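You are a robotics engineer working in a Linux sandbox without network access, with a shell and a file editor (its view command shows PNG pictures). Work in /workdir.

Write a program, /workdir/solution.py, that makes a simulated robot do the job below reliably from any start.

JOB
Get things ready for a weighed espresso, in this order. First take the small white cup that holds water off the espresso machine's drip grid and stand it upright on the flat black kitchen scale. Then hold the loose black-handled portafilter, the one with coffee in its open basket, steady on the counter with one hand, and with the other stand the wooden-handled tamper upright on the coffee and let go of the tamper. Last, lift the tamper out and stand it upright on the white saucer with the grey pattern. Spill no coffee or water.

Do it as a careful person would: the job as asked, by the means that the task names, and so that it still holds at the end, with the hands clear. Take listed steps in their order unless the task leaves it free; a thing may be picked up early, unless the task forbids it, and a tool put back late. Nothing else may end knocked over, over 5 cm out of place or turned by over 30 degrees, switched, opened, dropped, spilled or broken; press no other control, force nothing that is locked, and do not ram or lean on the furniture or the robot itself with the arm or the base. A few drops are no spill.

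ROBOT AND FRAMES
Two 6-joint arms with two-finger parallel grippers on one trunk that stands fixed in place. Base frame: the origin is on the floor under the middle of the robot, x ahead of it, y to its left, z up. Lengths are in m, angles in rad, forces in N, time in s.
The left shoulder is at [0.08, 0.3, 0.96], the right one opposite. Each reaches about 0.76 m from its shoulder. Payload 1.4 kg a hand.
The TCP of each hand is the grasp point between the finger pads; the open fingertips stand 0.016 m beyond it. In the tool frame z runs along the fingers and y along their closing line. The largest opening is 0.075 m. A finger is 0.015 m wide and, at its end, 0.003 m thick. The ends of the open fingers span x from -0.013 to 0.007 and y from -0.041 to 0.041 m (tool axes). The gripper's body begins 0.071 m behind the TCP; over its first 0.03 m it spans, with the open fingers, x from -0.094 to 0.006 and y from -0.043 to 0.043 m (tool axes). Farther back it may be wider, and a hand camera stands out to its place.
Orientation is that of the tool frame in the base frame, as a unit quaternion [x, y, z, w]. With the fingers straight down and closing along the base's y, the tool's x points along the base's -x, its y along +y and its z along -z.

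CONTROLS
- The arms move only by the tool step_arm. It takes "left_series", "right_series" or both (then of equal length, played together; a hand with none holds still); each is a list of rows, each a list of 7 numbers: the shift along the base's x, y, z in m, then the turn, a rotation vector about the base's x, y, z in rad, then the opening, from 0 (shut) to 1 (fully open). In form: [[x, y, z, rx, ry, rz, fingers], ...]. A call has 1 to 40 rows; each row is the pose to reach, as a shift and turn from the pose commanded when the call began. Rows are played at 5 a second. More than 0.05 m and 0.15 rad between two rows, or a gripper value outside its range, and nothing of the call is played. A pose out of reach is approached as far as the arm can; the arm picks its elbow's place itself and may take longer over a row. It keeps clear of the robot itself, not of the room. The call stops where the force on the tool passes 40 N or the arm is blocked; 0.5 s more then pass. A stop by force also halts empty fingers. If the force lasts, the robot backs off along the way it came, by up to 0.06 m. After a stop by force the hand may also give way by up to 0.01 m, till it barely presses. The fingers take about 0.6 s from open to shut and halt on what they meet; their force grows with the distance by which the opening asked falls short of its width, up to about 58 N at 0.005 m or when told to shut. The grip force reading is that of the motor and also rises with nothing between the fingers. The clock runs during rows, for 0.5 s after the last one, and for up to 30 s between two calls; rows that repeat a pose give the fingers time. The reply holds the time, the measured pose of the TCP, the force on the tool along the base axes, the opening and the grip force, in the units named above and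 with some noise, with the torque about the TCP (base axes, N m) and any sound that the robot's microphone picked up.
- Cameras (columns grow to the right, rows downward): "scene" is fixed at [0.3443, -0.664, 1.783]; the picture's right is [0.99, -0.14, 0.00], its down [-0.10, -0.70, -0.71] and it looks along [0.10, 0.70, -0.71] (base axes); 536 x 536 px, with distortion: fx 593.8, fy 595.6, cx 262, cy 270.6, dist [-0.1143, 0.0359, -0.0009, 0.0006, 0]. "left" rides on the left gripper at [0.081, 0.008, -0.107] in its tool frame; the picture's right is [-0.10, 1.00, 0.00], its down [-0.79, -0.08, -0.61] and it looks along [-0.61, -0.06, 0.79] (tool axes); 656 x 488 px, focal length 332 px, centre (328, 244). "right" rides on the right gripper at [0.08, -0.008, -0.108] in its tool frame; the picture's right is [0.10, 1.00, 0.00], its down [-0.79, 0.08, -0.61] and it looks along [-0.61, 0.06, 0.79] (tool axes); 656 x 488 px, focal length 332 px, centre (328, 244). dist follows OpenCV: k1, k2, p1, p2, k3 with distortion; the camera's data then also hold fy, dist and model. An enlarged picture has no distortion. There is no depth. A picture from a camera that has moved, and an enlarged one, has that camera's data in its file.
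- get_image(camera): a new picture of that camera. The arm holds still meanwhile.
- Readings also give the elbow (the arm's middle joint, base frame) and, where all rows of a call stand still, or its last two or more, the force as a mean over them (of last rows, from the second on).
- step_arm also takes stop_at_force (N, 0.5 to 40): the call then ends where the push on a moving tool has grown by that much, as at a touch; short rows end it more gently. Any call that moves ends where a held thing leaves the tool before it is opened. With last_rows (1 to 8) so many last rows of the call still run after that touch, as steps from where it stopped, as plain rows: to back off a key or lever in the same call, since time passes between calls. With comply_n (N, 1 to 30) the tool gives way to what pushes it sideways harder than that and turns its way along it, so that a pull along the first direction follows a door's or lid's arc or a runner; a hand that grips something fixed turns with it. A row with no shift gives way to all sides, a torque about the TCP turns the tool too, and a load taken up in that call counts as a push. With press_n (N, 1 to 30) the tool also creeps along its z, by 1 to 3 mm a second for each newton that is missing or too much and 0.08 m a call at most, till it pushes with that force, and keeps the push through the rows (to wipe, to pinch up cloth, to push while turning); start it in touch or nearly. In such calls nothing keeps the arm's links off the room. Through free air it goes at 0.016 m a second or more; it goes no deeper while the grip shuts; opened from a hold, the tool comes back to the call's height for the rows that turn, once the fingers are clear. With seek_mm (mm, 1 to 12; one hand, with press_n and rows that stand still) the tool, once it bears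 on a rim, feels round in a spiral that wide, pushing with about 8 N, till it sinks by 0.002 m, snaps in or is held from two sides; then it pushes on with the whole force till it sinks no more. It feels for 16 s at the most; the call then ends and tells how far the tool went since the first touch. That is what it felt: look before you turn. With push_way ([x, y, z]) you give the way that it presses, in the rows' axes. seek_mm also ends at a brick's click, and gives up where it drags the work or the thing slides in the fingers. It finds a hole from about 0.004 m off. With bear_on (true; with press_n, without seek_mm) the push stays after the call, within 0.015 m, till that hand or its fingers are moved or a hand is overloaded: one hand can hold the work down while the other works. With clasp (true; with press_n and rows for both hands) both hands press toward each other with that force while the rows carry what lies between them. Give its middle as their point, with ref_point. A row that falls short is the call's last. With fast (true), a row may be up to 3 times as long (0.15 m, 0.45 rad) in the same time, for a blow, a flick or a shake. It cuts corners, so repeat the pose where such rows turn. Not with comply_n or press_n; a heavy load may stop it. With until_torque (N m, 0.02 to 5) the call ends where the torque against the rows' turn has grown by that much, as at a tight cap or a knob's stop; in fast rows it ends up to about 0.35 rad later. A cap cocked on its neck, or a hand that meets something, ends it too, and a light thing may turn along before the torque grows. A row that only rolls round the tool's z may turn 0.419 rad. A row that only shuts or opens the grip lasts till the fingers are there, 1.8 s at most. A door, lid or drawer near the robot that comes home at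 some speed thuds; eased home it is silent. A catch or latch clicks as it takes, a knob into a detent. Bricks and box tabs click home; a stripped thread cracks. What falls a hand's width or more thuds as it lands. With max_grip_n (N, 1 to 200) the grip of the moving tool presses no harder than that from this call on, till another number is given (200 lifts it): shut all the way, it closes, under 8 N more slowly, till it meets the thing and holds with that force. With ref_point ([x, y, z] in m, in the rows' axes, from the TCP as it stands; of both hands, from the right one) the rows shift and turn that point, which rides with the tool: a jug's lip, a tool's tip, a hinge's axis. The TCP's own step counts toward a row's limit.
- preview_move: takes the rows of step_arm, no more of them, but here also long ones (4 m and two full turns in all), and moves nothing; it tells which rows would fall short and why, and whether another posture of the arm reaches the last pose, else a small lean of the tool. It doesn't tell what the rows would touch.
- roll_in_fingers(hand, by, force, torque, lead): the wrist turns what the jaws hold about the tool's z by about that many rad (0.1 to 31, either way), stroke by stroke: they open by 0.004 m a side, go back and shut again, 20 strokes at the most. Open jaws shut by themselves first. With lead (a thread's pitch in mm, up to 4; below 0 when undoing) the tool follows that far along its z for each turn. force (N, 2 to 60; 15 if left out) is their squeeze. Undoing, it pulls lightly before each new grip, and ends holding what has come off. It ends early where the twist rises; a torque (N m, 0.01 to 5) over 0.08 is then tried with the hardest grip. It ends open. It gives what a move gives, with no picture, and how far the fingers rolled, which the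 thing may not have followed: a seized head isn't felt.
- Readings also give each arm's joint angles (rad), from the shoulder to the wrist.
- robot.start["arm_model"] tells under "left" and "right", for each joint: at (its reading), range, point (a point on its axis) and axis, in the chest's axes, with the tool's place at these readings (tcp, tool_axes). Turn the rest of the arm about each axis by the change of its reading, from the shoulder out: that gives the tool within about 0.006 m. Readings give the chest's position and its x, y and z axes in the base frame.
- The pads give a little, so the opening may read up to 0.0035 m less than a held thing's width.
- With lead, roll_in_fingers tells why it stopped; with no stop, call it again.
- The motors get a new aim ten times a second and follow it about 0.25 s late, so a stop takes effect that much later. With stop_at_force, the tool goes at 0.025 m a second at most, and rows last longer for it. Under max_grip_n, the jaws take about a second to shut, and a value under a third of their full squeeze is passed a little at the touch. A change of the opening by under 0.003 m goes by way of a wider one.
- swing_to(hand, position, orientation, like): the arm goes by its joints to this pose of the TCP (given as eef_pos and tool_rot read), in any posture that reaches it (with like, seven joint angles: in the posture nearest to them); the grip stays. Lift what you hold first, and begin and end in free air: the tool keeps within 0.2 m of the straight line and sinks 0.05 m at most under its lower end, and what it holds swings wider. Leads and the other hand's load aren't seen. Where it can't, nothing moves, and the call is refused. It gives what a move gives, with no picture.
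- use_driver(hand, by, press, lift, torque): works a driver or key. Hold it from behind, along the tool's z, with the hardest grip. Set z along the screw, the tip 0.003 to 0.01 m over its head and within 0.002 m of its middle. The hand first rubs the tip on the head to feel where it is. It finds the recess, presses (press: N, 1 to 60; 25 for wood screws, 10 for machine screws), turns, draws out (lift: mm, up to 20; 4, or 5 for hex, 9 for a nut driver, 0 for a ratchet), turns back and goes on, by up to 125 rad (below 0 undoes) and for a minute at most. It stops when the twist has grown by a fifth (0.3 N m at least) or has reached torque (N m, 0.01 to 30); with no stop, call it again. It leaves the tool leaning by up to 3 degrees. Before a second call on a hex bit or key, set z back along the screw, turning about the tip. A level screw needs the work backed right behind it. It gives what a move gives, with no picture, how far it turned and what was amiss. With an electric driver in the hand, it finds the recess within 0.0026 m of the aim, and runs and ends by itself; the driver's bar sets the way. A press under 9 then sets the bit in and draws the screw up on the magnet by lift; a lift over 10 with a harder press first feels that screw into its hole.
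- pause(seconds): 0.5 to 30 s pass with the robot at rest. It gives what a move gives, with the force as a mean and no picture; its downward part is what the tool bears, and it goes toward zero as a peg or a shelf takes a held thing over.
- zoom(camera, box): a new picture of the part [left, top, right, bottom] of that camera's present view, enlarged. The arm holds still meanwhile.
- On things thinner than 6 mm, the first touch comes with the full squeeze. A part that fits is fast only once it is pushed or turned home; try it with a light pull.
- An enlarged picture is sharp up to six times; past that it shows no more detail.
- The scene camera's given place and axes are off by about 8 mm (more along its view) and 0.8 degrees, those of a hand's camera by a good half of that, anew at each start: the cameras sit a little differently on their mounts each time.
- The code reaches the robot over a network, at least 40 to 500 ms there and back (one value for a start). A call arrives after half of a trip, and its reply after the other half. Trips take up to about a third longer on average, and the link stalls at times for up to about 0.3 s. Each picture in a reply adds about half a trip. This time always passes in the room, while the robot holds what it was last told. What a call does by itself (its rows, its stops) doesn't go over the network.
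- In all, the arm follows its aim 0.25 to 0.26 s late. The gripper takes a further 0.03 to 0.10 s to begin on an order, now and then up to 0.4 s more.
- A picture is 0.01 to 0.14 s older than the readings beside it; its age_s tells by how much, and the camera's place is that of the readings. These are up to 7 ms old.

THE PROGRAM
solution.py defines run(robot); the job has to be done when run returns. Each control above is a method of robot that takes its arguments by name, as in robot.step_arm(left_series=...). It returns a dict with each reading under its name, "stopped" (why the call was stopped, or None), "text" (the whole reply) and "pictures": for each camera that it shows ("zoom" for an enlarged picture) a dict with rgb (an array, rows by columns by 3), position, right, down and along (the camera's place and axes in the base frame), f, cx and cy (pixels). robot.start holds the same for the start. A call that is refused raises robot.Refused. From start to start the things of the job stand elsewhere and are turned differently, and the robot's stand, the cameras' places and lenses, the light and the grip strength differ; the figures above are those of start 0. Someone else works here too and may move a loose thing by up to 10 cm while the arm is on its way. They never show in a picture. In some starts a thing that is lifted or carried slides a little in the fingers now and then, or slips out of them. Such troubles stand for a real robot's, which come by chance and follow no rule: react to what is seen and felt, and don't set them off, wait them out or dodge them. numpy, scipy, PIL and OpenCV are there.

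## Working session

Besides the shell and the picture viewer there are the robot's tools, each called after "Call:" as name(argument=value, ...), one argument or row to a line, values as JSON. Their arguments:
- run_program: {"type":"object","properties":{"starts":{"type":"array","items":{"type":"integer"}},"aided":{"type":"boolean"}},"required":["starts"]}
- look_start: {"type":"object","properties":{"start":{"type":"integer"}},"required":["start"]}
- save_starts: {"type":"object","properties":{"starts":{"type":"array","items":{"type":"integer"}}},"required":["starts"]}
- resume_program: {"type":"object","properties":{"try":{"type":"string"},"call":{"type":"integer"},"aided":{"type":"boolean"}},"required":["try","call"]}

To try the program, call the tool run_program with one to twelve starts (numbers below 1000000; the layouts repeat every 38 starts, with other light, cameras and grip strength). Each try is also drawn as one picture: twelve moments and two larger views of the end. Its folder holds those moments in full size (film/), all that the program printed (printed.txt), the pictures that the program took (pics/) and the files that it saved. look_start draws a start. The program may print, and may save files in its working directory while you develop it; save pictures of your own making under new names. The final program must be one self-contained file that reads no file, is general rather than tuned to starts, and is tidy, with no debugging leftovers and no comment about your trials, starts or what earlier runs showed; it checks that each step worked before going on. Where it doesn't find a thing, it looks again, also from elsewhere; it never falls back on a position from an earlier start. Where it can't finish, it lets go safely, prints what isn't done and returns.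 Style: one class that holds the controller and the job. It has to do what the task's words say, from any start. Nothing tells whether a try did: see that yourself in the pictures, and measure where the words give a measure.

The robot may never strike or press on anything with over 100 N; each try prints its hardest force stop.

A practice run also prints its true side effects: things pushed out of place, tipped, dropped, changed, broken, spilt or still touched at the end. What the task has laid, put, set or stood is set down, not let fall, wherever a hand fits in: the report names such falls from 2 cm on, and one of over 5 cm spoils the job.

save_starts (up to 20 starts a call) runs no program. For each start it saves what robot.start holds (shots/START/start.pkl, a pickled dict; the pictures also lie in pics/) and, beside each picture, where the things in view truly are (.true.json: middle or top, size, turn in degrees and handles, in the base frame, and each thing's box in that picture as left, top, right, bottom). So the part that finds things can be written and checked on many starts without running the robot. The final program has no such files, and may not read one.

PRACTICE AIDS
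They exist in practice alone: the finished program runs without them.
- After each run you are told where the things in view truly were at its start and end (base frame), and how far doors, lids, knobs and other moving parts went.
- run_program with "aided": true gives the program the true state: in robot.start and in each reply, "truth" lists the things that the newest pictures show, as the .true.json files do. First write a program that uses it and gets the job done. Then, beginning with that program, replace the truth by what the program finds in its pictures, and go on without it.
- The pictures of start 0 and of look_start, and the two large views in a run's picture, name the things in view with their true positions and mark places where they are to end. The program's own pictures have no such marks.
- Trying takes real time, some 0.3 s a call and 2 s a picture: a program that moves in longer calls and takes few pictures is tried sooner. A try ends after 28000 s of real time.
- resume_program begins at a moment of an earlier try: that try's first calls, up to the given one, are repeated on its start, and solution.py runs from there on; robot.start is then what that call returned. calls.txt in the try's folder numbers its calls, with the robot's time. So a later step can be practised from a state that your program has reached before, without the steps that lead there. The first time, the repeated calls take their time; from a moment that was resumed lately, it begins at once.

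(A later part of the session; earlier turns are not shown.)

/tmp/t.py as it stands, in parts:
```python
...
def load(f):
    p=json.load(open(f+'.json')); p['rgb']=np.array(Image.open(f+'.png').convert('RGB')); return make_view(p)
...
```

View /tmp/a.png

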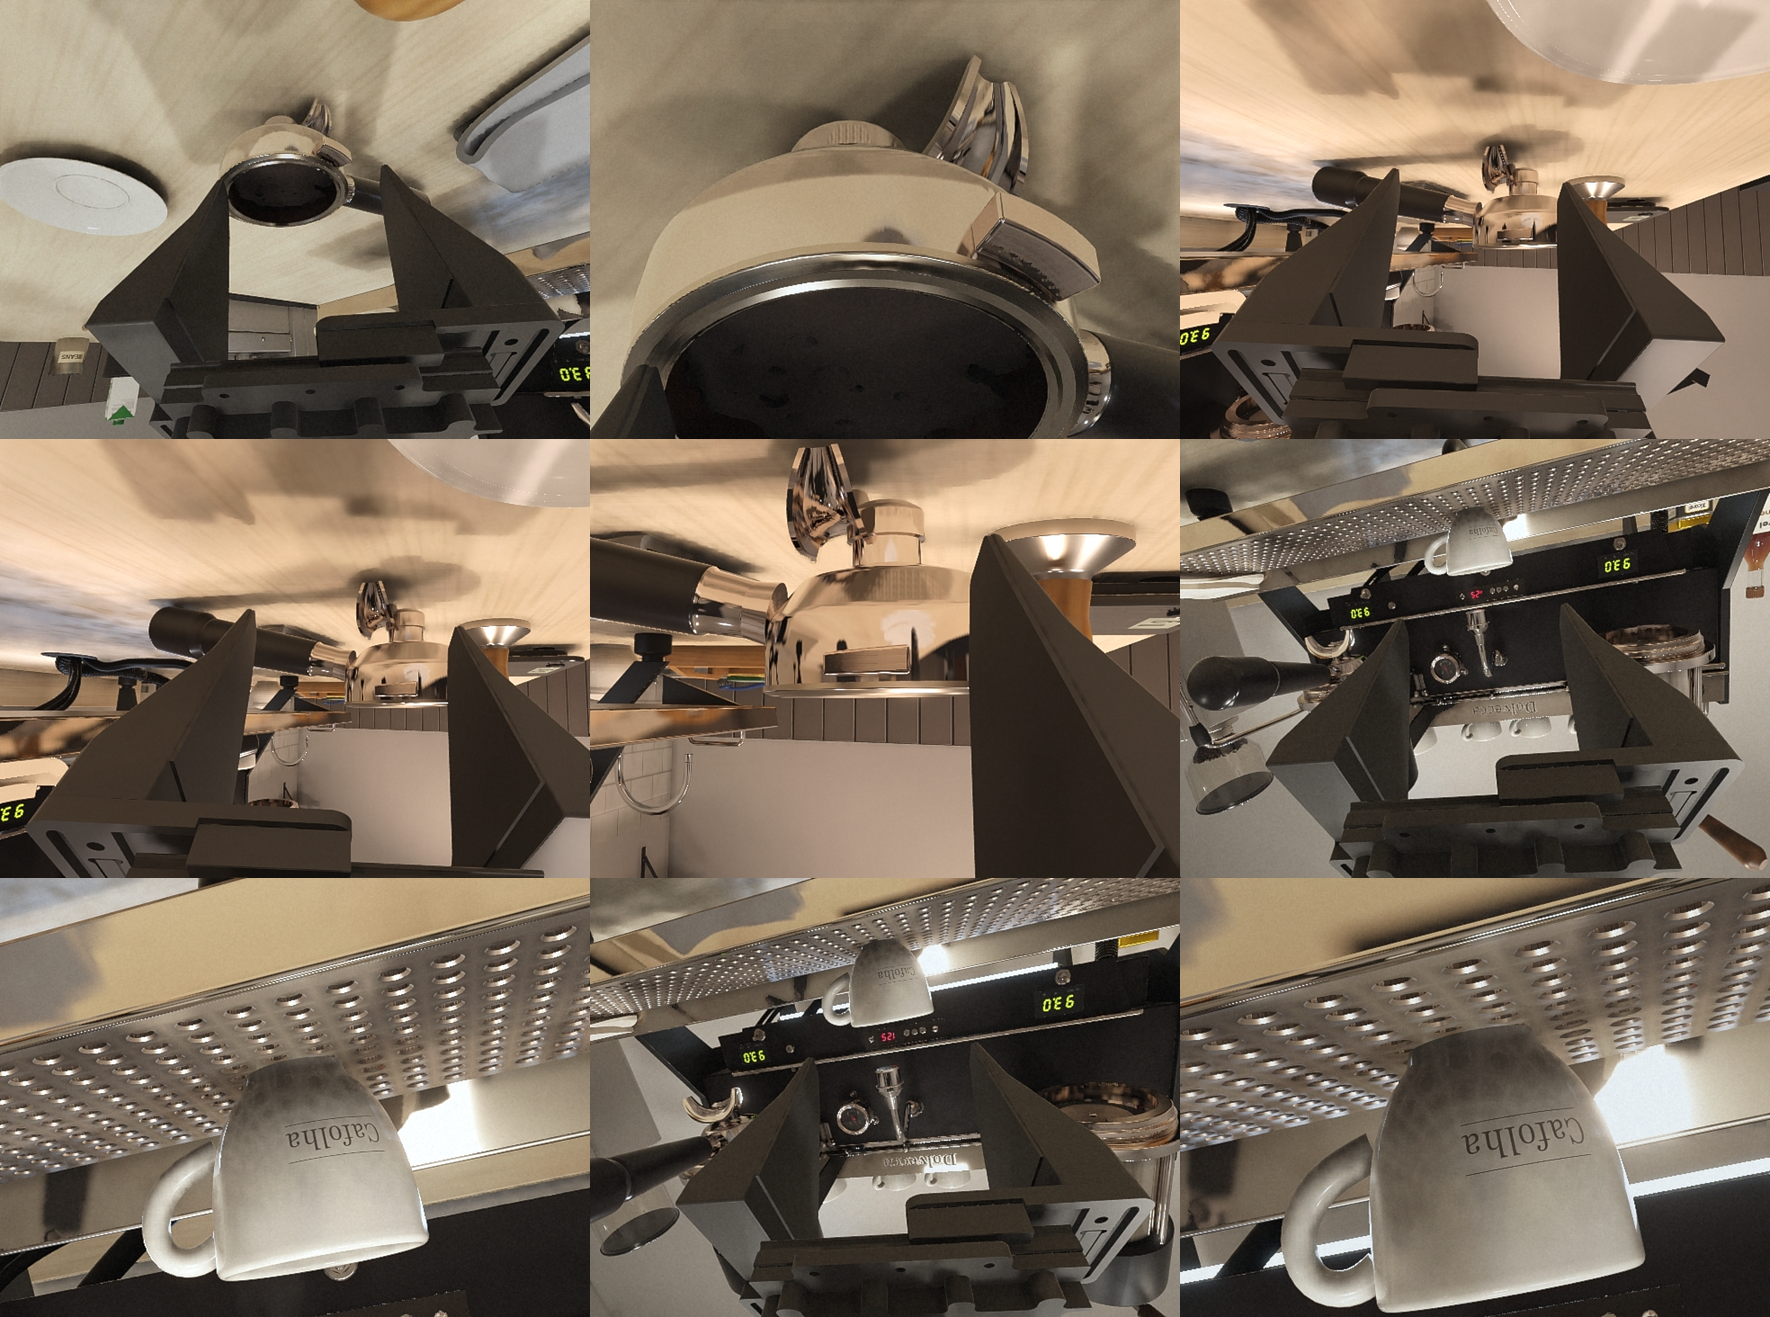

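```bash
mkdir -p /workdir/dev && cd /workdir/dev && cat > geo.py <<'E'
import numpy as np
from scipy.spatial.transform import Rotation

X, Y, Z = np.eye(3)
DEG = np.pi / 180

# The arms: link lengths, joint ranges and the give of each joint under its friction.
SIDE = {'left': 1, 'right': -1}
OTHER = {'left': 'right', 'right': 'left'}
UPPER, FORE, ELBOW_BEND, WRIST, TOOL, TOOL_OFFSET = .264, .2523, .2404, .074, .1663, .044
LOW = np.array([-2.583, -1.536, .035, -1.536, .035, -2.06])
HIGH = np.array([3.019, 2.06, 3.054, 1.536, 3.107, 2.06])
PLAY = np.array([.004, .009, .0085, .0085, .005, .005])
OPENING = .075

# Balls that cover the hand: x, y, z in the tool frame and radius. The finger's y counts from its pad.
FINGER_BALLS = np.array([(1, 2, 10, 6), (-3, 2, 0, 9), (-8, 4, -13, 13), (-4, 8, -30, 13), (-24, 8, -30, 14),
                         (-7, 12, -55, 16), (-35, 12, -55, 16), (-60, 12, -62, 16), (-82, 12, -65, 13)]) / 1000
HAND_BALLS = np.array([(x, y, -82, 18) for x in (-12, -44, -78) for y in (-28, 0, 28)]
                      + [(-44, 0, z, 32) for z in (-110, -135, -160, -185)]
                      + [(x, 0, -124, 9) for x in (0, 18, 36, 54)] + [(88, 0, -119, 20)]) / 1000
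FINGERS = 2 * len(FINGER_BALLS)


def norm(v):
    return np.linalg.norm(v, axis=-1)


def unit(v):
    return v / np.maximum(norm(v), 1e-12)[..., None]


def vec(*parts):
    return np.stack(np.broadcast_arrays(*parts), -1).astype(float)


def heading(yaw):
    return vec(np.cos(yaw), np.sin(yaw), 0)


def turn(rotvec):
    rotvec = np.asarray(rotvec, float)
    return Rotation.from_rotvec(rotvec.reshape(-1, 3)).as_matrix().reshape(*rotvec.shape, 3)


def apply(rot, v):
    return np.einsum('...ij,...j->...i', rot, v)


def grid(*axes):
    return [a.ravel() for a in np.meshgrid(*axes, indexing='ij')]


def aim(yaw, pitch):
    """The tool's axes with the fingers pitched below the level, closing level, and the camera underneath."""
    yaw, pitch = np.broadcast_arrays(yaw, pitch)
    z = heading(yaw) * np.cos(pitch)[..., None] - Z * np.sin(pitch)[..., None]
    y = heading(yaw + np.pi / 2)
    return np.stack([np.cross(y, z), y, z], -1)


def forward(hand, q):
    """The TCP, the tool's axes and the joints' centres for joint angles q."""
    side, q = SIDE[hand], np.moveaxis(np.asarray(q), -1, 0)
    out = heading(-side * q[0])

    def link(angle):
        return out * np.sin(angle)[..., None] + Z * np.cos(angle)[..., None]

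    slope = q[1] + q[2] + q[3]
    shoulder = vec(.06, .3 * side, .96) + .02 * out
    elbow = shoulder + UPPER * link(q[1])
    wrist = elbow + FORE * link(q[1] + q[2] - ELBOW_BEND)
    neck = wrist + WRIST * link(slope)
    rot = aim(-side * q[0], slope - np.pi / 2) @ turn(vec(side * (np.pi / 2 - q[4]), 0, 0)) @ turn(vec(0, 0, -side * q[5]))
    tcp = neck + apply(rot, vec(TOOL_OFFSET, 0, TOOL))
    return tcp, rot, (shoulder, elbow, wrist - .245 * link(q[1] + q[2]), wrist, neck, link(slope - np.pi / 2))


def inverse(hand, tcp, rot):
    """The joint angles for a pose, and the reach that the arm has to spare there (below 0: none)."""
    side = SIDE[hand]
    neck = tcp - apply(rot, vec(TOOL_OFFSET, 0, TOOL)) - vec(.06, .3 * side, .96)
    yaw = np.arctan2(neck[..., 1], neck[..., 0])
    slope = (np.arctan2((rot[..., 2] * heading(yaw)).sum(-1), rot[..., 2, 2]) + np.pi / 2) % (2 * np.pi) - np.pi / 2
    out, up = norm(neck[..., :2]) - .02 - WRIST * np.sin(slope), neck[..., 2] - WRIST * np.cos(slope)
    span = np.hypot(out, up)
    bend = np.arccos(np.clip((span ** 2 - UPPER ** 2 - FORE ** 2) / (2 * UPPER * FORE), -1, 1))
    lift = np.arctan2(out, up) - np.arctan2(FORE * np.sin(bend), UPPER + FORE * np.cos(bend))
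    rest = np.swapaxes(aim(yaw, slope - np.pi / 2), -1, -2) @ rot
    q = vec(-side * yaw, lift, bend + ELBOW_BEND, slope - lift - bend - ELBOW_BEND,
            np.pi / 2 - side * np.arctan2(-rest[..., 1, 2], rest[..., 2, 2]),
            -side * np.arctan2(-rest[..., 0, 1], rest[..., 0, 0]))
    ranges = np.minimum(q - LOW, HIGH - q).min(-1)
    return q, np.min([UPPER + FORE - span, ranges * .1, (norm(neck[..., :2]) - .06) * .5, (1.3 - abs(q[..., 4] - np.pi / 2)) * .1], 0)


def balls(hand, q, width):
    """Centres and radii of the balls that cover the fingers, the hand and the arm, in that order."""
    tcp, rot, (shoulder, elbow, heel, wrist, neck, back) = forward(hand, q)
    finger = FINGER_BALLS + (0, width / 2, 0, 0)
    tool = np.r_[finger, finger * (1, -1, 1, 1), HAND_BALLS]
    arm = [(neck + .05 * back, .038), (neck + .07 * back, .038), (wrist, .045), ((wrist + neck) / 2, .042), (elbow, .045)]
    arm += [(heel + (wrist - heel) * t, .038) for t in (0, .2, .4, .6, .8)]
    arm += [(shoulder + (elbow - shoulder) * t, .038) for t in (.3, .55, .8)]
    centres = tcp[..., None, :] + tool[:, :3] @ np.swapaxes(rot, -1, -2)
    return np.concatenate([centres, np.stack([c for c, _ in arm], -2)], -2), np.r_[tool[:, 3], [r for _, r in arm]]


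def block(low, high):
    low, high = np.array(low, float), np.array(high, float)
    return (low + high) / 2, np.eye(3), abs(high - low) / 2, 0.


def rod(a, b, radius):
    a, b = np.array(a, float), np.array(b, float)
    z = unit(b - a)
    x = unit(np.cross(z, (.6, .8, .1)))
    return (a + b) / 2, np.c_[x, np.cross(z, x), z], vec(0, 0, norm(b - a) / 2), radius


def distance(solid, points):
    """The signed distance from a block or a rod."""
    centre, axes, half, radius = solid
    d = abs((points - centre) @ axes) - half
    side = np.hypot(np.maximum(d[..., 0], 0), np.maximum(d[..., 1], 0)) + np.minimum(np.maximum(d[..., 0], d[..., 1]), 0) - radius
    return np.hypot(np.maximum(side, 0), np.maximum(d[..., 2], 0)) + np.minimum(np.maximum(side, d[..., 2]), 0)
E
cat > truth.py <<'E'
import json,numpy as np
def layout(i):
    T={}
    for c in ['scene','left','right']:
        for t in json.load(open(f'/workdir/shots/{i}/pics/000_{c}.true.json'))['things']: T.setdefault(t['name'],t)
    return from_truth(T)
def from_truth(T):
    o=np.array(T['kitchen scale pan']['top'])-[.478,.28,.923]
    return dict(o=o,cup=o+[.7735,.2474,1.005],scale=o+[.46,.28,.923],tamper=np.r_[T['tamper']['centre'][:2],.905],saucer=np.r_[T['saucer']['centre'][:2],.905],
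      basket=np.r_[T['left portafilter']['top'][:2],.973],yaw=np.radians(T['left portafilter']['yaw']-90))
E
cat > /tmp/study.py <<'E'
import sys; sys.path.insert(0,'/workdir/dev')
from geo import *
from truth import layout
np.set_printoptions(precision=3,suppress=True,linewidth=170)
def machine(o):
    L=[block((.695,-.16,.9),(.9,.615,1.008)),block((.86,-.16,.9),(1.3,.615,1.4)),rod((.783,.07,1.135),(.607,.101,1.112),.016),
       rod((.747,-.12,1.187),(.73,-.125,1.03),.008),rod((.78,.235,1.1),(.8,.235,1.3),.012),block((.59,.06,.9),(.73,.2,.94)),rod((.598,-.43,.9),(.598,-.43,1.015),.05),
       block((.68,-.8,.9),(.9,-.47,1.02)),rod((.6,-.58,.9),(.6,-.58,.97),.035)]
    for y in(.07,.392): L+=[rod((.783,y,1.12),(.783,y,1.31),.058),rod((.783,y,1.31),(.68,y+.055,1.32),.014)]
    return [(c+o,a,h,r) for c,a,h,r in L]
def clear(h,q,w,solids):
    c,r=balls(h,q,w); return np.min([(distance(s,c)-r).min(-1) for s in solids],0)
def holds(h,W,b,yaw):
    d,g,be,fl=grid([.075,.09,.105,.12,.135],np.arange(-50,51,10)*DEG,np.arange(20,161,10)*DEG,[1,-1])
    a=unit(heading(yaw)-.25*Z); y0=heading(yaw+np.pi/2); y=apply(turn(g[:,None]*a),y0); dn=np.cross(y,a); 
    z=a*np.cos(be)[:,None]+dn*np.sin(be)[:,None]; y=y*fl[:,None]; R=np.stack([np.cross(y,z),y,z],-1)
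    P=b+heading(yaw)*d[:,None]+Z*(-.039-.25*(d-.107))[:,None]-apply(R,vec(-.002,0,.003))
    q,sp=inverse(h,P,R); k=sp>.008; q,d,g,be,fl,sp=[v[k] for v in(q,d,g,be,fl,sp)]
    c,r=balls(h,q,.045); cnt=block((.31+W['o'][0],-2,.5),(1.3,2,.905))
    dc=distance(cnt,c)-r; cl=np.minimum(dc[:,:FINGERS].min(1)+.012,dc[:,FINGERS:].min(1))
    S=machine(W['o']); cl=np.minimum(cl,clear(h,q,.045,S)-.005)
    S=[rod(b-.06*Z,b,.04),rod(b,b+.11*Z,.03),rod(W['saucer'],W['saucer']+.016*Z,.06),block(W['scale']-(.11,.085,.02),W['scale']+(.11,.085,0)),rod(W['scale']+.018*X,W['scale']+.018*X+.055*Z,.045)]
    cl=np.minimum(cl,clear(h,q,.045,S)+.003)
    hd=rod(b+heading(yaw)*.04-.022*Z,b+heading(yaw)*.176-.056*Z,.016); cl=np.minimum(cl,(distance(hd,c[:,FINGERS:])-r[FINGERS:]).min(1)+.005)
    ct=clear(h,q,.045,[rod(W['tamper'],W['tamper']+.086*Z,.029)])
    k=cl>.012
    return q[k],cl[k],np.c_[d,g/DEG,be/DEG,fl][k],ct[k]
def tamps(h,W,foot,w=.06,lift=.035,extra=[]):
    yaw,p=grid(np.arange(-120,121,10)*DEG,np.arange(20,91,5)*DEG); R=aim(yaw,p); cl=1; Q=[]
    for dz in(0,lift):
        q,sp=inverse(h,foot+(.072+dz)*Z-apply(R,vec(-.004,0,-.002)),R); Q.append(q)
        cl=np.minimum(cl,np.where(sp>.008,clear(h,q,w,machine(W['o'])+[block((.31+W['o'][0],-2,.5),(1.3,2,.905))]+extra)-.005,-1))
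    return Q[0],cl,np.c_[yaw,p]/DEG
def pair(h,W,b,yaw):
    qh,ch,ph,ct=holds(h,W,b,yaw); t=OTHER[h]
    qt,c2,pt=tamps(t,W,b-.018*Z,extra=[rod(b+heading(yaw)*.04-.022*Z,b+heading(yaw)*.176-.056*Z,.016)]); k=(c2>.012)&(pt[:,1]>=30); qt,c2,pt=qt[k],c2[k],pt[k]
    if not len(qh) or not len(qt): return None,len(qh),len(qt)
    i=np.random.default_rng(0).permutation(len(qh))[:150]; qh,ch,ph,ct=qh[i],ch[i],ph[i],ct[i]
    A,ra=balls(h,qh,.03); B,rb=balls(t,qt,.06); B=B.astype('f4'); best=None
    M=np.array([ (norm(B[:,:,None]-a.astype('f4'))-ra-rb[:,None]).min((1,2)) for a in A])
    S=np.minimum(np.minimum(M-.01,ch[:,None]),c2[None]); S=np.minimum(S,.025)-.00015*abs(ph[:,1:2])-.0001*abs(pt[None,:,1]-60)
    i,j=np.unravel_index(S.argmax(),S.shape)
    return (round(float(S[i,j]),3),ph[i],pt[j],round(float(M[i,j]),3),round(float(ct[i]),3)),len(qh),len(qt)
if __name__=='__main__':
  for s in range(38):
    W=layout(s); out=[]
    for h in SIDE:
        r,n1,n2=pair(h,W,W['basket'],W['yaw']); t=OTHER[h]
        rng=lambda f:(lambda q,c,p:'%d-%d'%(p[c>.012,1].min(),p[c>.012,1].max()) if (c>.012).any() else '-')(*tamps(t,W,f))
        out.append('%s holds: %s pick %s sau %s'%(h[0],('%.3f d%.3f g%d b%d f%d | y%d p%d gap%.3f ct%.2f'%(r[0],*r[1],*r[2],r[3],r[4]) if r else f'none {n1} {n2}'),rng(W['tamper']),rng(W['saucer'])))
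    print(s,'%4d'%(W['yaw']/DEG),W['basket'][:2],' || '.join(out),flush=True)
E
time python3 /tmp/study.py
```

```text
0    2 [ 0.51  -0.002] l holds: none 0 29 pick 25-50 sau 25-80 || r holds: -0.005 d0.075 g50 b50 f1 | y-59 p45 gap0.014 ct0.09 pick 25-75 sau 25-40
1 -180 [ 0.481 -0.3  ] l holds: 0.021 d0.075 g29 b140 f-1 | y20 p59 gap0.042 ct0.07 pick 25-75 sau 25-80 || r holds: none 245 0 pick 25-35 sau -
2  -87 [0.511 0.138] l holds: none 30 0 pick 20-35 sau 25-75 || r holds: 0.024 d0.120 g0 b119 f-1 | y-40 p59 gap0.057 ct0.19 pick 20-85 sau 25-45
3 -180 [0.481 0.1  ] l holds: 0.023 d0.105 g0 b130 f-1 | y50 p40 gap0.037 ct0.13 pick - sau 25-75 || r holds: 0.025 d0.120 g0 b130 f-1 | y-59 p59 gap0.060 ct0.14 pick 25-75 sau 25-45
4 -180 [ 0.481 -0.1  ] l holds: 0.025 d0.120 g0 b130 f-1 | y40 p59 gap0.044 ct0.07 pick 25-65 sau 20-90 || r holds: 0.023 d0.120 g0 b130 f-1 | y-59 p40 gap0.050 ct0.07 pick 25-70 sau 20-40
5 -182 [ 0.518 -0.105] l holds: 0.025 d0.120 g0 b130 f-1 | y40 p55 gap0.044 ct0.06 pick 20-75 sau 25-70 || r holds: 0.023 d0.120 g0 b130 f-1 | y-59 p35 gap0.047 ct0.06 pick 20-80 sau -
6    2 [ 0.418 -0.116] l holds: 0.010 d0.075 g-50 b70 f1 | y80 p55 gap0.028 ct-0.03 pick 25-50 sau 25-75 || r holds: 0.014 d0.075 g40 b80 f1 | y-70 p45 gap0.033 ct0.06 pick 25-50 sau -
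7 -180 [0.481 0.1  ] l holds: 0.023 d0.105 g0 b130 f-1 | y50 p40 gap0.037 ct0.02 pick 20-50 sau 25-59 || r holds: 0.025 d0.120 g0 b130 f-1 | y-59 p59 gap0.060 ct0.02 pick 20-90 sau 25-50
8   20 [ 0.399 -0.179] l holds: 0.014 d0.075 g-50 b90 f1 | y50 p59 gap0.033 ct-0.01 pick 25-65 sau 20-90 || r holds: 0.008 d0.075 g50 b70 f1 | y-59 p40 gap0.028 ct0.08 pick 25-59 sau -
9 -180 [0.481 0.1  ] l holds: 0.023 d0.105 g0 b130 f-1 | y50 p40 gap0.037 ct0.02 pick 20-45 sau 25-59 || r holds: 0.025 d0.120 g0 b130 f-1 | y-59 p59 gap0.060 ct0.03 pick 20-90 sau 25-40
10 -188 [ 0.514 -0.011] l holds: 0.024 d0.120 g0 b130 f-1 | y40 p50 gap0.056 ct0.06 pick 20-50 sau 25-65 || r holds: 0.024 d0.105 g0 b130 f-1 | y-59 p45 gap0.040 ct0.06 pick 20-80 sau 25-29
11 -180 [ 0.481 -0.1  ] l holds: 0.025 d0.120 g0 b130 f-1 | y40 p59 gap0.044 ct0.08 pick 25-65 sau 25-65 || r holds: 0.023 d0.120 g0 b140 f-1 | y-59 p40 gap0.068 ct0.08 pick 25-70 sau -
12  -90 [ 0.523 -0.264] l holds: none 0 70 pick 25-70 sau 20-80 || r holds: none 112 0 pick 25-35 sau -
13 -180 [0.481 0.1  ] l holds: 0.023 d0.105 g0 b130 f-1 | y50 p40 gap0.037 ct0.07 pick 20-35 sau 25-59 || r holds: 0.025 d0.120 g0 b130 f-1 | y-59 p59 gap0.060 ct0.07 pick 20-90 sau 25-45
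14    3 [ 0.494 -0.024] l holds: none 0 42 pick 20-65 sau 25-70 || r holds: -0.004 d0.075 g50 b59 f1 | y-80 p40 gap0.015 ct0.15 pick 20-85 sau -
15    7 [ 0.449 -0.052] l holds: 0.000 d0.075 g-50 b59 f1 | y0 p59 gap0.018 ct0.09 pick 20-59 sau 20-85 || r holds: 0.009 d0.075 g50 b70 f1 | y-70 p50 gap0.028 ct0.20 pick 20-90 sau 20-45
16 -172 [0.538 0.018] l holds: 0.023 d0.120 g0 b130 f-1 | y50 p40 gap0.042 ct0.08 pick 25-45 sau 20-90 || r holds: 0.024 d0.120 g0 b130 f-1 | y-50 p45 gap0.053 ct0.08 pick 25-70 sau 20-40
17   -4 [ 0.369 -0.671] l holds: none 0 62 pick 20-85 sau 25-25 || r holds: none 12 0 pick - sau -
18    8 [ 0.509 -0.044] l holds: none 0 40 pick 20-55 sau 20-80 || r holds: -0.003 d0.075 g50 b59 f1 | y-80 p35 gap0.017 ct0.20 pick 20-80 sau 20-40
19   -6 [0.503 0.117] l holds: none 0 4 pick 20-59 sau 20-75 || r holds: -0.004 d0.075 g50 b50 f1 | y-59 p55 gap0.014 ct0.04 pick 20-85 sau 20-65
20 -180 [ 0.536 -0.11 ] l holds: 0.024 d0.120 g0 b130 f-1 | y40 p50 gap0.037 ct0.07 pick 25-59 sau 20-90 || r holds: none 177 0 pick 25-59 sau 20-40
21 -148 [ 0.548 -0.111] l holds: 0.013 d0.105 g29 b110 f1 | y40 p50 gap0.029 ct0.08 pick 25-70 sau 25-70 || r holds: none 129 0 pick 25-65 sau -
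22   -5 [ 0.444 -0.105] l holds: -0.003 d0.075 g-50 b50 f1 | y-10 p55 gap0.015 ct0.04 pick 25-59 sau 25-80 || r holds: 0.013 d0.075 g40 b80 f1 | y-80 p40 gap0.035 ct0.12 pick 25-70 sau -
23    4 [0.492 0.008] l holds: 0.003 d0.075 g-50 b70 f1 | y80 p40 gap0.026 ct0.05 pick 25-35 sau 25-80 || r holds: -0.003 d0.075 g50 b59 f1 | y-90 p35 gap0.017 ct0.13 pick 25-75 sau 25-40
24 -180 [0.481 0.1  ] l holds: 0.023 d0.105 g0 b130 f-1 | y50 p40 gap0.037 ct0.12 pick 25-25 sau 25-55 || r holds: 0.025 d0.120 g0 b130 f-1 | y-59 p59 gap0.060 ct0.13 pick 25-75 sau 25-45
25 -181 [0.48  0.077] l holds: 0.024 d0.120 g0 b130 f-1 | y40 p45 gap0.038 ct0.14 pick 25-25 sau 25-65 || r holds: 0.025 d0.120 g0 b140 f-1 | y-59 p59 gap0.061 ct0.14 pick 25-70 sau 25-50
26 -180 [ 0.54  -0.008] l holds: 0.024 d0.120 g0 b130 f-1 | y40 p45 gap0.036 ct0.04 pick 20-59 sau 25-65 || r holds: 0.023 d0.120 g0 b130 f-1 | y-59 p40 gap0.050 ct0.04 pick 20-80 sau 25-25
27   16 [ 0.428 -0.036] l holds: 0.008 d0.075 g-50 b70 f1 | y100 p40 gap0.028 ct0.04 pick 20-50 sau 25-65 || r holds: 0.011 d0.075 g50 b70 f1 | y-70 p55 gap0.029 ct0.12 pick 20-80 sau -
28 -174 [ 0.529 -0.052] l holds: 0.024 d0.120 g0 b130 f-1 | y50 p50 gap0.047 ct0.09 pick 25-50 sau 25-75 || r holds: 0.023 d0.105 g0 b130 f-1 | y-50 p40 gap0.035 ct0.08 pick 25-65 sau -
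29  -16 [ 0.386 -0.303] l holds: none 0 108 pick 20-80 sau 25-75 || r holds: none 16 0 pick 20-40 sau -
30   -4 [ 0.503 -0.093] l holds: none 0 57 pick 20-80 sau 25-80 || r holds: 0.000 d0.075 g50 b70 f1 | y-70 p35 gap0.020 ct0.05 pick 20-59 sau 25-29
31 -180 [0.481 0.1  ] l holds: 0.023 d0.105 g0 b130 f-1 | y50 p40 gap0.037 ct0.07 pick 20-35 sau 25-80 || r holds: 0.025 d0.120 g0 b130 f-1 | y-59 p59 gap0.060 ct0.07 pick 20-85 sau 25-45
32 -186 [0.548 0.076] l holds: 0.020 d0.135 g0 b140 f-1 | y29 p35 gap0.041 ct0.07 pick 25-29 sau 20-80 || r holds: 0.023 d0.120 g0 b119 f-1 | y-59 p45 gap0.038 ct0.07 pick 20-80 sau 20-55
33   13 [ 0.541 -0.096] l holds: -0.005 d0.075 g-50 b50 f1 | y10 p45 gap0.014 ct0.06 pick 20-55 sau 25-70 || r holds: none 1 0 pick 20-75 sau -
34 -180 [ 0.481 -0.1  ] l holds: 0.025 d0.120 g0 b130 f-1 | y40 p59 gap0.044 ct0.03 pick 20-75 sau 25-75 || r holds: 0.023 d0.120 g0 b140 f-1 | y-59 p40 gap0.068 ct0.03 pick 20-75 sau -
35 -185 [ 0.487 -0.02 ] l holds: 0.025 d0.120 g0 b140 f-1 | y29 p55 gap0.040 ct0.09 pick 20-50 sau 20-80 || r holds: 0.024 d0.120 g0 b140 f-1 | y-50 p50 gap0.058 ct0.09 pick 20-80 sau 25-29
36  -10 [ 0.48  -0.386] l holds: none 0 83 pick 20-90 sau 25-55 || r holds: none 3 0 pick 20-29 sau -
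37 -158 [0.539 0.074] l holds: 0.016 d0.135 g10 b110 f1 | y50 p35 gap0.030 ct0.19 pick - sau 25-75 || r holds: 0.024 d0.120 g0 b119 f-1 | y-50 p50 gap0.041 ct0.16 pick 25-70 sau 25-45
real	0m47.579s
user	0m45.857s
sys	0m1.644s
```

```bash
cd /workdir/dev; cat > /tmp/b1.py <<'E'
import sys; sys.path.insert(0,'/workdir/dev')
import pickle
from geo import *
np.set_printoptions(precision=1,suppress=True,linewidth=200)
R=pickle.load(open('/tmp/cal.pkl','rb'))
def resid(h,q,tp,tR):
    p,M,_=forward(h,q); return np.r_[tp-p,Rotation.from_matrix(tR@M.T).as_rotvec()]
for s in(10,35):
  for h in SIDE:
    print(s,h)
    for r in R:
        if r['s']!=s or r['h']!=h: continue
        sd=np.sqrt(np.diag(r['cov']))
        if r['good']<.45 or sd[:3].max()>.004: continue
        q0,_=inverse(h,r['p'],r['R']); q1,_=inverse(h,r['tp'],r['tR'])
        w=Rotation.from_matrix(r['tR']@r['R'].T).as_rotvec()
        print('  q',r['q']/DEG,'dq',(q1-q0)/DEG,'dp',(r['tp']-r['p'])*1e3,'w',w/DEG,'wt',r['R'].T@w/DEG,'g%.2f'%r['good'])
E
python3 /tmp/b1.py
```

```text
10 left
  q [ -5.3 -23.1 105.4  57.4  66.1 -19.4] dq [-1.1 -4.4  2.2 -2.4 -2.5  0.5] dp [-6.5 -2.9 12.5] w [-1.7 -4.6 -0.3] wt [ 0.2 -4.9  0.7] g0.81
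  q [ 38.7 -16.6  91.9  77.9  98.9  -3.4] dq [ 2.5 -3.1  2.1 -2.9 -0.9  4.1] dp [ -9.2 -12.7   3.7] w [-5.  -1.7  0.6] wt [ 2.  -4.2 -2.5] g0.89
  q [ -5.  -28.6  98.8  72.6  66.6 -46.1] dq [-1.5 -3.6  1.2 -2.  -2.8  0.4] dp [-5.1 -3.2 11.5] w [-2.  -4.4 -0. ] wt [-1.9 -4.5  0.4] g0.77
  q [  2.7 -16.5  89.   77.9  55.2 -45.1] dq [-0.8 -5.1  3.1 -3.3 -1.9  1.1] dp [-8.6 -1.9 10. ] w [-2.2 -4.5  0.5] wt [-2.2 -4.3  1.5] g0.82
  q [ 40.6  17.5  62.7  63.9 112.6  34.2] dq [ -0.5  -5.3  11.1 -12.1  -3.4  -0.8] dp [ 3.4 -9.6 -6.5] w [-5.5 -3.1 -2.2] wt [ 5.7 -3.  -1.8] g0.62
  q [ 29.7  26.6  54.8  57.8  92.6 -13.7] dq [ 0.9 -3.4  3.6 -3.4 -1.   1.7] dp [-7.5 -9.2 12.6] w [-3.3 -1.9 -0.3] wt [ 0.8 -3.5 -1.1] g0.85
  q [ 56.1  -5.4  90.8  61.6 112.6  27.2] dq [ 2.2 -2.3  2.  -2.6 -0.9  3.9] dp [-12.7 -13.    4.6] w [-5.2 -0.   0.2] wt [ 3.6 -1.9 -3.3] g0.82
  q [ 10.5   3.8  87.3  54.8  64.2 -11.2] dq [-0.1 -4.3  4.4 -4.6 -1.9  1.5] dp [-6.1 -4.2  9.9] w [-3.  -3.3  0.1] wt [ 1.1 -4.3  0.4] g0.73
  q [ -3.8   3.7  78.5  77.1  64.9 -26.6] dq [-1.  -4.9  4.5 -4.4 -2.2  0.7] dp [-4.2 -1.4  8.7] w [-1.9 -4.6  0.7] wt [-0.5 -5.   0.6] g0.83
  q [ 15.4  16.4  68.6  56.8  63.9 -43.1] dq [-0.2 -4.6  4.4 -3.8 -1.1  2.3] dp [-9.1 -0.1 14.8] w [-2.9 -2.2  1.1] wt [-1.7 -3.3 -0.7] g0.74
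  q [ 41.6 -15.3 100.   58.2  93.1 -24.2] dq [ 3.2 -4.   2.5 -2.6  0.7  4.1] dp [-15.1 -10.1   8.7] w [-4.5 -1.8  0.4] wt [-0.3 -4.5 -1.9] g0.88
  q [  4.3   2.   76.7  75.9  64.1 -70.3] dq [-0.5 -4.7  4.7 -4.8 -2.1  1.4] dp [-5.  -3.4  9.2] w [-2.8 -4.   0.6] wt [-3.5 -3.4  0.4] g0.82
  q [20.9 -2.9 96.8 36.8 88.5 11. ] dq [-1.6 -2.9  2.6 -3.8 -3.8  0.5] dp [-0.8  0.3 12.5] w [-4.  -2.8 -1. ] wt [ 3.3 -3.6 -1.3] g0.57
  q [  4.4 -18.8 106.1  55.5  82.2  -9.3] dq [-0.3 -4.7  2.6 -2.7 -1.8  1.2] dp [-6.1 -4.3 11.5] w [-2.5 -4.5  0. ] wt [ 0.9 -5.  -0.7] g0.79
  q [ 34.  -25.  108.5  59.6 106.1  41.3] dq [ 2.8 -2.9  0.5 -0.6 -0.4  4. ] dp [-10.6 -12.   11.5] w [-4.6 -1.9  0. ] wt [ 4.  -1.2 -2.8] g0.79
  q [ 40.2 -22.2 108.6  53.   95.8  21.4] dq [ 2.  -3.4  2.  -2.6 -0.5  3.2] dp [-10.2  -9.6   9.1] w [-4.7 -1.5 -0. ] wt [ 3.3 -3.  -2.1] g0.83
  q [ -2.1 -19.  109.7  47.8  60.3  -4.1] dq [-0.7 -4.5  2.8 -3.  -2.3  0.7] dp [-7.4 -2.9 12. ] w [-1.9 -4.4 -0.4] wt [ 1.5 -4.4  1.2] g0.86
10 right
  q [ 45.5 -13.2  92.9  64.2 109.   -3.4] dq [ 1.2  0.3  0.   0.2  2.6 -1.7] dp [ 1.2 -1.7  1. ] w [-2.9 -1.5  1. ] wt [ 1.9  0.2 -2.8] g0.84
  q [ 52.1 -18.2 102.2  65.9 127.4  71.6] dq [-2.6 -4.   1.7 -1.4 -1.7 -9.5] dp [ -2.5 -19.    6.5] w [-3.2 -0.7  4.8] wt [-1.6 -0.3 -5.5] g0.70
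  q [ 23.5  18.4  56.9  60.6  82.5 -20.8] dq [ 1.5 -1.3  2.2 -1.   3.  -1.7] dp [-3.8  1.1 -0.8] w [-2.9 -1.7  0.7] wt [ 1.8  0.6 -2.8] g0.73
  q [14.5  5.2 73.1 72.3 85.3 19.3] dq [ 0.7  1.5 -2.4  2.1  1.8 -1.9] dp [ 0.8 -2.1  0.6] w [-2.6  0.3  1.5] wt [ 1.7  0.6 -2.4] g0.85
  q [ -5.7  -2.2  88.3  73.2  67.3 -38.3] dq [ 0.8 -0.4  1.6 -1.1  1.5 -1.8] dp [ 0.  -0.9 -5.7] w [-2.  -0.5  1.8] wt [ 0.7  1.  -2.5] g0.88
  q [ 35.9 -39.6 120.   56.  109.3   5.3] dq [ 0.8 -1.   1.8 -1.3  2.2 -2.5] dp [ 1.6 -5.1 -3. ] w [-2.8 -1.6  0.9] wt [ 1.6 -0.8 -2.9] g0.90
  q [ 36.8  -6.5  83.7  76.4 108.5  15.5] dq [ 1.2 -1.4  2.5 -1.6  2.7 -2. ] dp [-0.5 -3.9 -2.4] w [-2.7 -1.8  1.7] wt [ 1.8 -1.4 -2.9] g0.93
  q [ 28.2 -10.4  93.7  48.7  90.   20.1] dq [ 1.7 -0.7  1.5 -0.7  3.2 -1.6] dp [-2.1 -0.8 -4.5] w [-2.9 -1.5  0.4] wt [ 1.8 -0.6 -2.7] g0.75
  q [ 34.5  -8.3  90.6  52.6 104.1  13.6] dq [ 1.8 -1.7  3.1 -1.8  3.4 -1.6] dp [-4.  -2.9 -4.1] w [-2.8 -2.1  0.4] wt [ 1.9 -1.3 -2.7] g0.84
  q [25.1  9.  60.9 70.4 89.6 16.4] dq [ 1.9 -0.9  1.6 -0.6  3.3 -1.2] dp [-3.7  0.7 -2.6] w [-3.  -1.4  0.7] wt [ 2.1 -0.5 -2.6] g0.81
  q [ 14.3 -15.4  97.7  67.6  92.9   0.3] dq [ 0.8 -1.5  2.7 -1.9  1.7 -2.3] dp [-1.  -3.4 -5.4] w [-2.4 -1.2  1.9] wt [ 1.3 -0.8 -2.9] g0.99
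  q [-30.1 -21.8  96.2  71.1  54.1 -29.7] dq [ 0.9 -0.4  1.  -0.3  1.7 -1.1] dp [-1.4 -0.9 -5.3] w [-1.9  0.6  0.7] wt [ 0.7  1.1 -1.6] g0.83
  q [ 30.7   1.6  72.1  73.4  89.3 -15.5] dq [ 1.  -1.1  2.1 -1.2  2.4 -1.7] dp [-0.5 -2.8 -2.7] w [-2.5 -1.7  1.2] wt [ 1.8  0.3 -2.6] g0.75
  q [22.5 -9.7 95.8 59.8 86.6 -7.4] dq [ 1.   0.   0.6 -0.4  2.1 -2.1] dp [ 1.1 -1.9 -3. ] w [-2.7 -1.   1.6] wt [ 1.5  0.5 -2.9] g0.82
  q [ 51.6   5.6  75.7  64.  122.2  51.2] dq [ 1.8  0.2  1.1 -0.5  3.9 -1.5] dp [-1.7 -0.3 -3.4] w [-3.7 -2.1  0.7] wt [ 1.7 -2.3 -3.2] g0.78
  q [ 26.5  -0.6  75.6  63.6  82.8 -27.5] dq [ 1.7 -1.4  2.1 -0.9  3.  -1.4] dp [-4.  -0.9 -2. ] w [-2.6 -1.8  0.8] wt [ 1.7  0.8 -2.7] g0.75
  q [ 41.9  14.   69.6  75.1 100.6  -3.4] dq [ 0.3 -2.4  3.4 -1.9  1.4 -3.3] dp [-1.  -7.3  0.4] w [-1.7 -1.9  2.7] wt [ 1.4 -0.8 -3.3] g0.90
  q [-2.6 -6.9 81.4 64.2 72.6 -1.2] dq [ 0.2  1.5 -1.5  1.2  1.1 -2.1] dp [ 3.4 -3.7 -2.9] w [-2.1  0.7  1. ] wt [ 0.9  1.2 -1.8] g0.79
35 left
  q [ -7.  -22.1 104.9  58.5  62.4 -24.2] dq [ 1.4 -2.   1.2 -1.3  2.6 -0.2] dp [-1.9  0.5  2. ] w [ 2.4 -1.9  0.1] wt [-2.2 -0.6  2.1] g0.86
  q [ 38.6 -17.1  92.7  77.7  97.8  -5.7] dq [ 3.1 -1.   1.2 -1.8  3.6  1.2] dp [ 0.1 -4.6  1.5] w [ 0.8 -3.1 -0.4] wt [-2.3 -1.9  1.3] g0.87
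  q [ -6.4 -26.6  96.8  74.8  63.7 -50.4] dq [ 1.7 -1.6  0.9 -1.3  2.8  0.1] dp [-1.2  1.3  1.9] w [ 2.4 -1.8  0. ] wt [-2.2  0.6  2. ] g0.88
  q [ 28.   25.8  56.1  57.7  85.4 -21.7] dq [ 2.1 -1.4  1.3 -1.2  4.  -0.4] dp [-4.  -4.8  7.1] w [ 2.2 -2.9  0.2] wt [-2.9 -0.2  2.1] g0.96
  q [ 55.4  -5.5  90.8  60.9 111.3  24.4] dq [ 2.7  0.1  0.4 -1.3  3.8  0.6] dp [-2.  -6.8  2.2] w [ 0.7 -2.9 -0.1] wt [-1.4 -2.4  1.2] g0.86
  q [  9.7   6.   84.7  58.   60.1 -17.3] dq [ 1.1 -2.3  0.1  0.9  3.7 -0.1] dp [-6.7  3.9  8.5] w [ 2.9 -1.9  0.8] wt [-3.2  0.3  1.5] g0.75
  q [ 13.8  21.9  60.6  64.1  57.1 -53.6] dq [ 1.5 -1.4  1.1 -1.5  3.7 -0.2] dp [ 0.3 -1.5  4.6] w [ 2.5 -2.7  0.4] wt [-2.5  1.7  2.2] g0.91
  q [ 40.6 -15.5 100.4  59.   90.3 -27.7] dq [ 3.7 -1.2  1.4 -1.8  5.   1.1] dp [-2.6 -4.7  2.9] w [ 1.3 -3.6  0.2] wt [-3.4 -0.4  1.8] g0.97
  q [19.5 -3.5 97.2 37.7 83.8  5.8] dq [-0.9 -3.3  4.8 -4.4 -1.  -1.8] dp [-2.6  5.9  0.2] w [-0.3 -3.2 -1.1] wt [ 0.6 -3.   1.6] g0.71
  q [  3.4 -17.5 104.5  56.7  78.4 -13.1] dq [ 2.  -2.3  1.6 -1.6  3.2  0.2] dp [-2.4 -0.7  3.1] w [ 2.2 -2.4  0.1] wt [-2.4 -1.4  1.8] g0.89
  q [ 33.3 -26.  109.   59.1 103.9  38.1] dq [ 3.6 -0.5 -0.4  0.1  4.   1.1] dp [-2.7 -4.5  5.8] w [ 1.4 -2.4 -0.3] wt [-0.4 -2.4  1.4] g0.83
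  q [ 39.1 -22.5 109.2  52.4  93.1  18.6] dq [ 2.9 -0.7  0.6 -1.3  4.1  0.6] dp [-0.1 -3.8  2.5] w [ 1.1 -2.9  0.3] wt [-1.5 -2.2  1.4] g0.86
  q [ -3.4 -16.4 107.5  50.4  57.   -9.6] dq [ 1.7 -2.2  2.1 -2.5  2.7 -0. ] dp [-0.7 -1.6 -0.8] w [ 2.2 -2.5  0.1] wt [-1.9 -1.2  2.5] g0.92
  q [ 33.7 -17.4  97.5  61.2  99.1  40.1] dq [ 3.3 -0.6  0.1 -0.6  4.3  1.1] dp [-2.  -4.9  4.2] w [ 1.4 -2.6  0.3] wt [-0.6 -2.6  1.2] g0.91
  q [ 46.8  11.   80.5  47.3 115.2  17.8] dq [ 2.2 -0.   0.3 -1.1  3.3 -0.1] dp [-3.8 -7.6  3.5] w [ 1.1 -2.4 -0.1] wt [-1.3 -2.   1.2] g0.85
35 right
  q [ 22.7  19.2  55.6  60.9  81.3 -21.5] dq [ 0.9 -5.5  8.7 -6.8  1.1 -1.2] dp [-5.8  1.   3.9] w [-0.  -4.1  1. ] wt [ 1.7 -3.1 -2.3] g0.66
  q [15.1  4.9 73.2 72.  85.1 18.4] dq [ 1.1 -2.2  1.6 -1.9  0.6 -1.3] dp [-2.9  3.3  6. ] w [-0.5 -2.8  1.9] wt [-0.7 -2.2 -2.5] g0.83
  q [ -6.1  -1.8  87.5  74.5  66.5 -41.2] dq [-0.1 -2.5  2.2 -2.8 -0.2 -2.3] dp [ 1.8 -1.4  3.6] w [-1.  -3.9  1.9] wt [ 1.8 -2.2 -3.4] g0.88
  q [ 35.4 -40.  120.6  55.4 108.6   5.3] dq [ 3.8 -2.4  1.1 -0.7  2.7  0.4] dp [-5.6  4.1  4.7] w [ 0.1 -2.8  1.6] wt [-0.2 -2.9 -1.3] g0.91
  q [ 36.9  -5.9  82.8  77.2 108.5  15.5] dq [ 2.4 -2.7  2.8 -2.5  1.1 -0.2] dp [-6.1  6.   1.7] w [ 0.6 -2.5  2.1] wt [-0.8 -2.9 -1.4] g0.91
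  q [ 28.1 -10.   93.5  48.7  90.4  20.2] dq [ 2.1 -1.7  1.7 -2.4  1.6 -0.7] dp [-4.3  7.2  4.6] w [-0.2 -2.8  1.4] wt [-0.9 -2.2 -2.1] g0.70
  q [ 34.9  -8.2  90.6  52.4 104.8  14.2] dq [ 3.8 -2.4  1.2 -0.8  4.  -0. ] dp [-11.6   6.3   9.7] w [-1.1 -3.3  0.9] wt [ 0.6 -2.9 -2. ] g0.73
  q [25.3  8.9 60.8 70.6 89.9 17.4] dq [ 1.3 -2.8  5.1 -5.1  0.5 -1.2] dp [-0.8  7.1 -0.5] w [ 0.3 -3.   1.9] wt [-1.2 -2.6 -2.1] g0.78
  q [ 14.  -15.5  97.8  67.5  92.   -1.5] dq [ 1.1 -3.4  2.9 -2.9  0.3 -1.5] dp [-2.8  2.5  2.9] w [-0.2 -3.5  2.3] wt [-0.1 -3.4 -2.4] g0.92
  q [-30.3 -21.3  95.6  72.1  53.5 -31.4] dq [-1.9 -1.9  0.4 -0.5 -1.1 -3.9] dp [-3.9 -5.7  7. ] w [-3.  -3.4  1.3] wt [ 1.4 -2.2 -3.9] g0.81
  q [ 30.4   1.9  71.5  74.1  88.7 -15.3] dq [ 1.8 -3.3  3.2 -3.2  1.4 -1. ] dp [-4.8  3.6  6.7] w [ 0.3 -3.8  1.8] wt [ 1.3 -3.1 -2.5] g0.76
  q [ 22.4 -10.1  96.3  59.3  86.4  -8.1] dq [ 1.3 -2.3  1.8 -2.3  0.6 -1.4] dp [-1.7  3.7  5.2] w [-0.1 -3.2  2.1] wt [ 0.3 -2.7 -2.6] g0.81
  q [ 51.8   6.4  74.7  65.6 123.7  54.2] dq [ 2.  -0.5  0.6 -0.7  1.   0.1] dp [-7.4  7.9  2.3] w [ 0.1 -1.1  1.3] wt [-1.3 -0.8 -0.8] g0.77
  q [ 27.2  -0.5  75.2  63.8  83.7 -27.5] dq [ 1.9 -3.6  3.7 -3.7  1.6 -1.3] dp [-5.8  4.4  7.6] w [-0.1 -4.2  1.8] wt [ 1.8 -2.9 -3. ] g0.83
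  q [ 41.9  14.7  69.1  75.6 100.9  -1.5] dq [ 1.1 -2.8  3.8 -4.1  0.4 -2. ] dp [-1.2  4.9  1.9] w [ 1.  -2.7  2.8] wt [ 0.1 -3.2 -2.4] g0.90
  q [ 26.4  15.5  68.3  71.9  87.7 -28.9] dq [ 1.3 -2.3  1.9 -2.3  1.2 -1.1] dp [-1.1  4.2  8.1] w [-0.2 -3.2  1.8] wt [ 1.9 -2.  -2.4] g0.89
  q [41.9 -8.9 88.7 54.1 92.4 -5.6] dq [ 2.3 -1.7  2.2 -3.1  1.8 -0.7] dp [-3.9  7.6  4.2] w [ 0.5 -3.2  1.4] wt [ 0.4 -2.8 -2.1] g0.83
```

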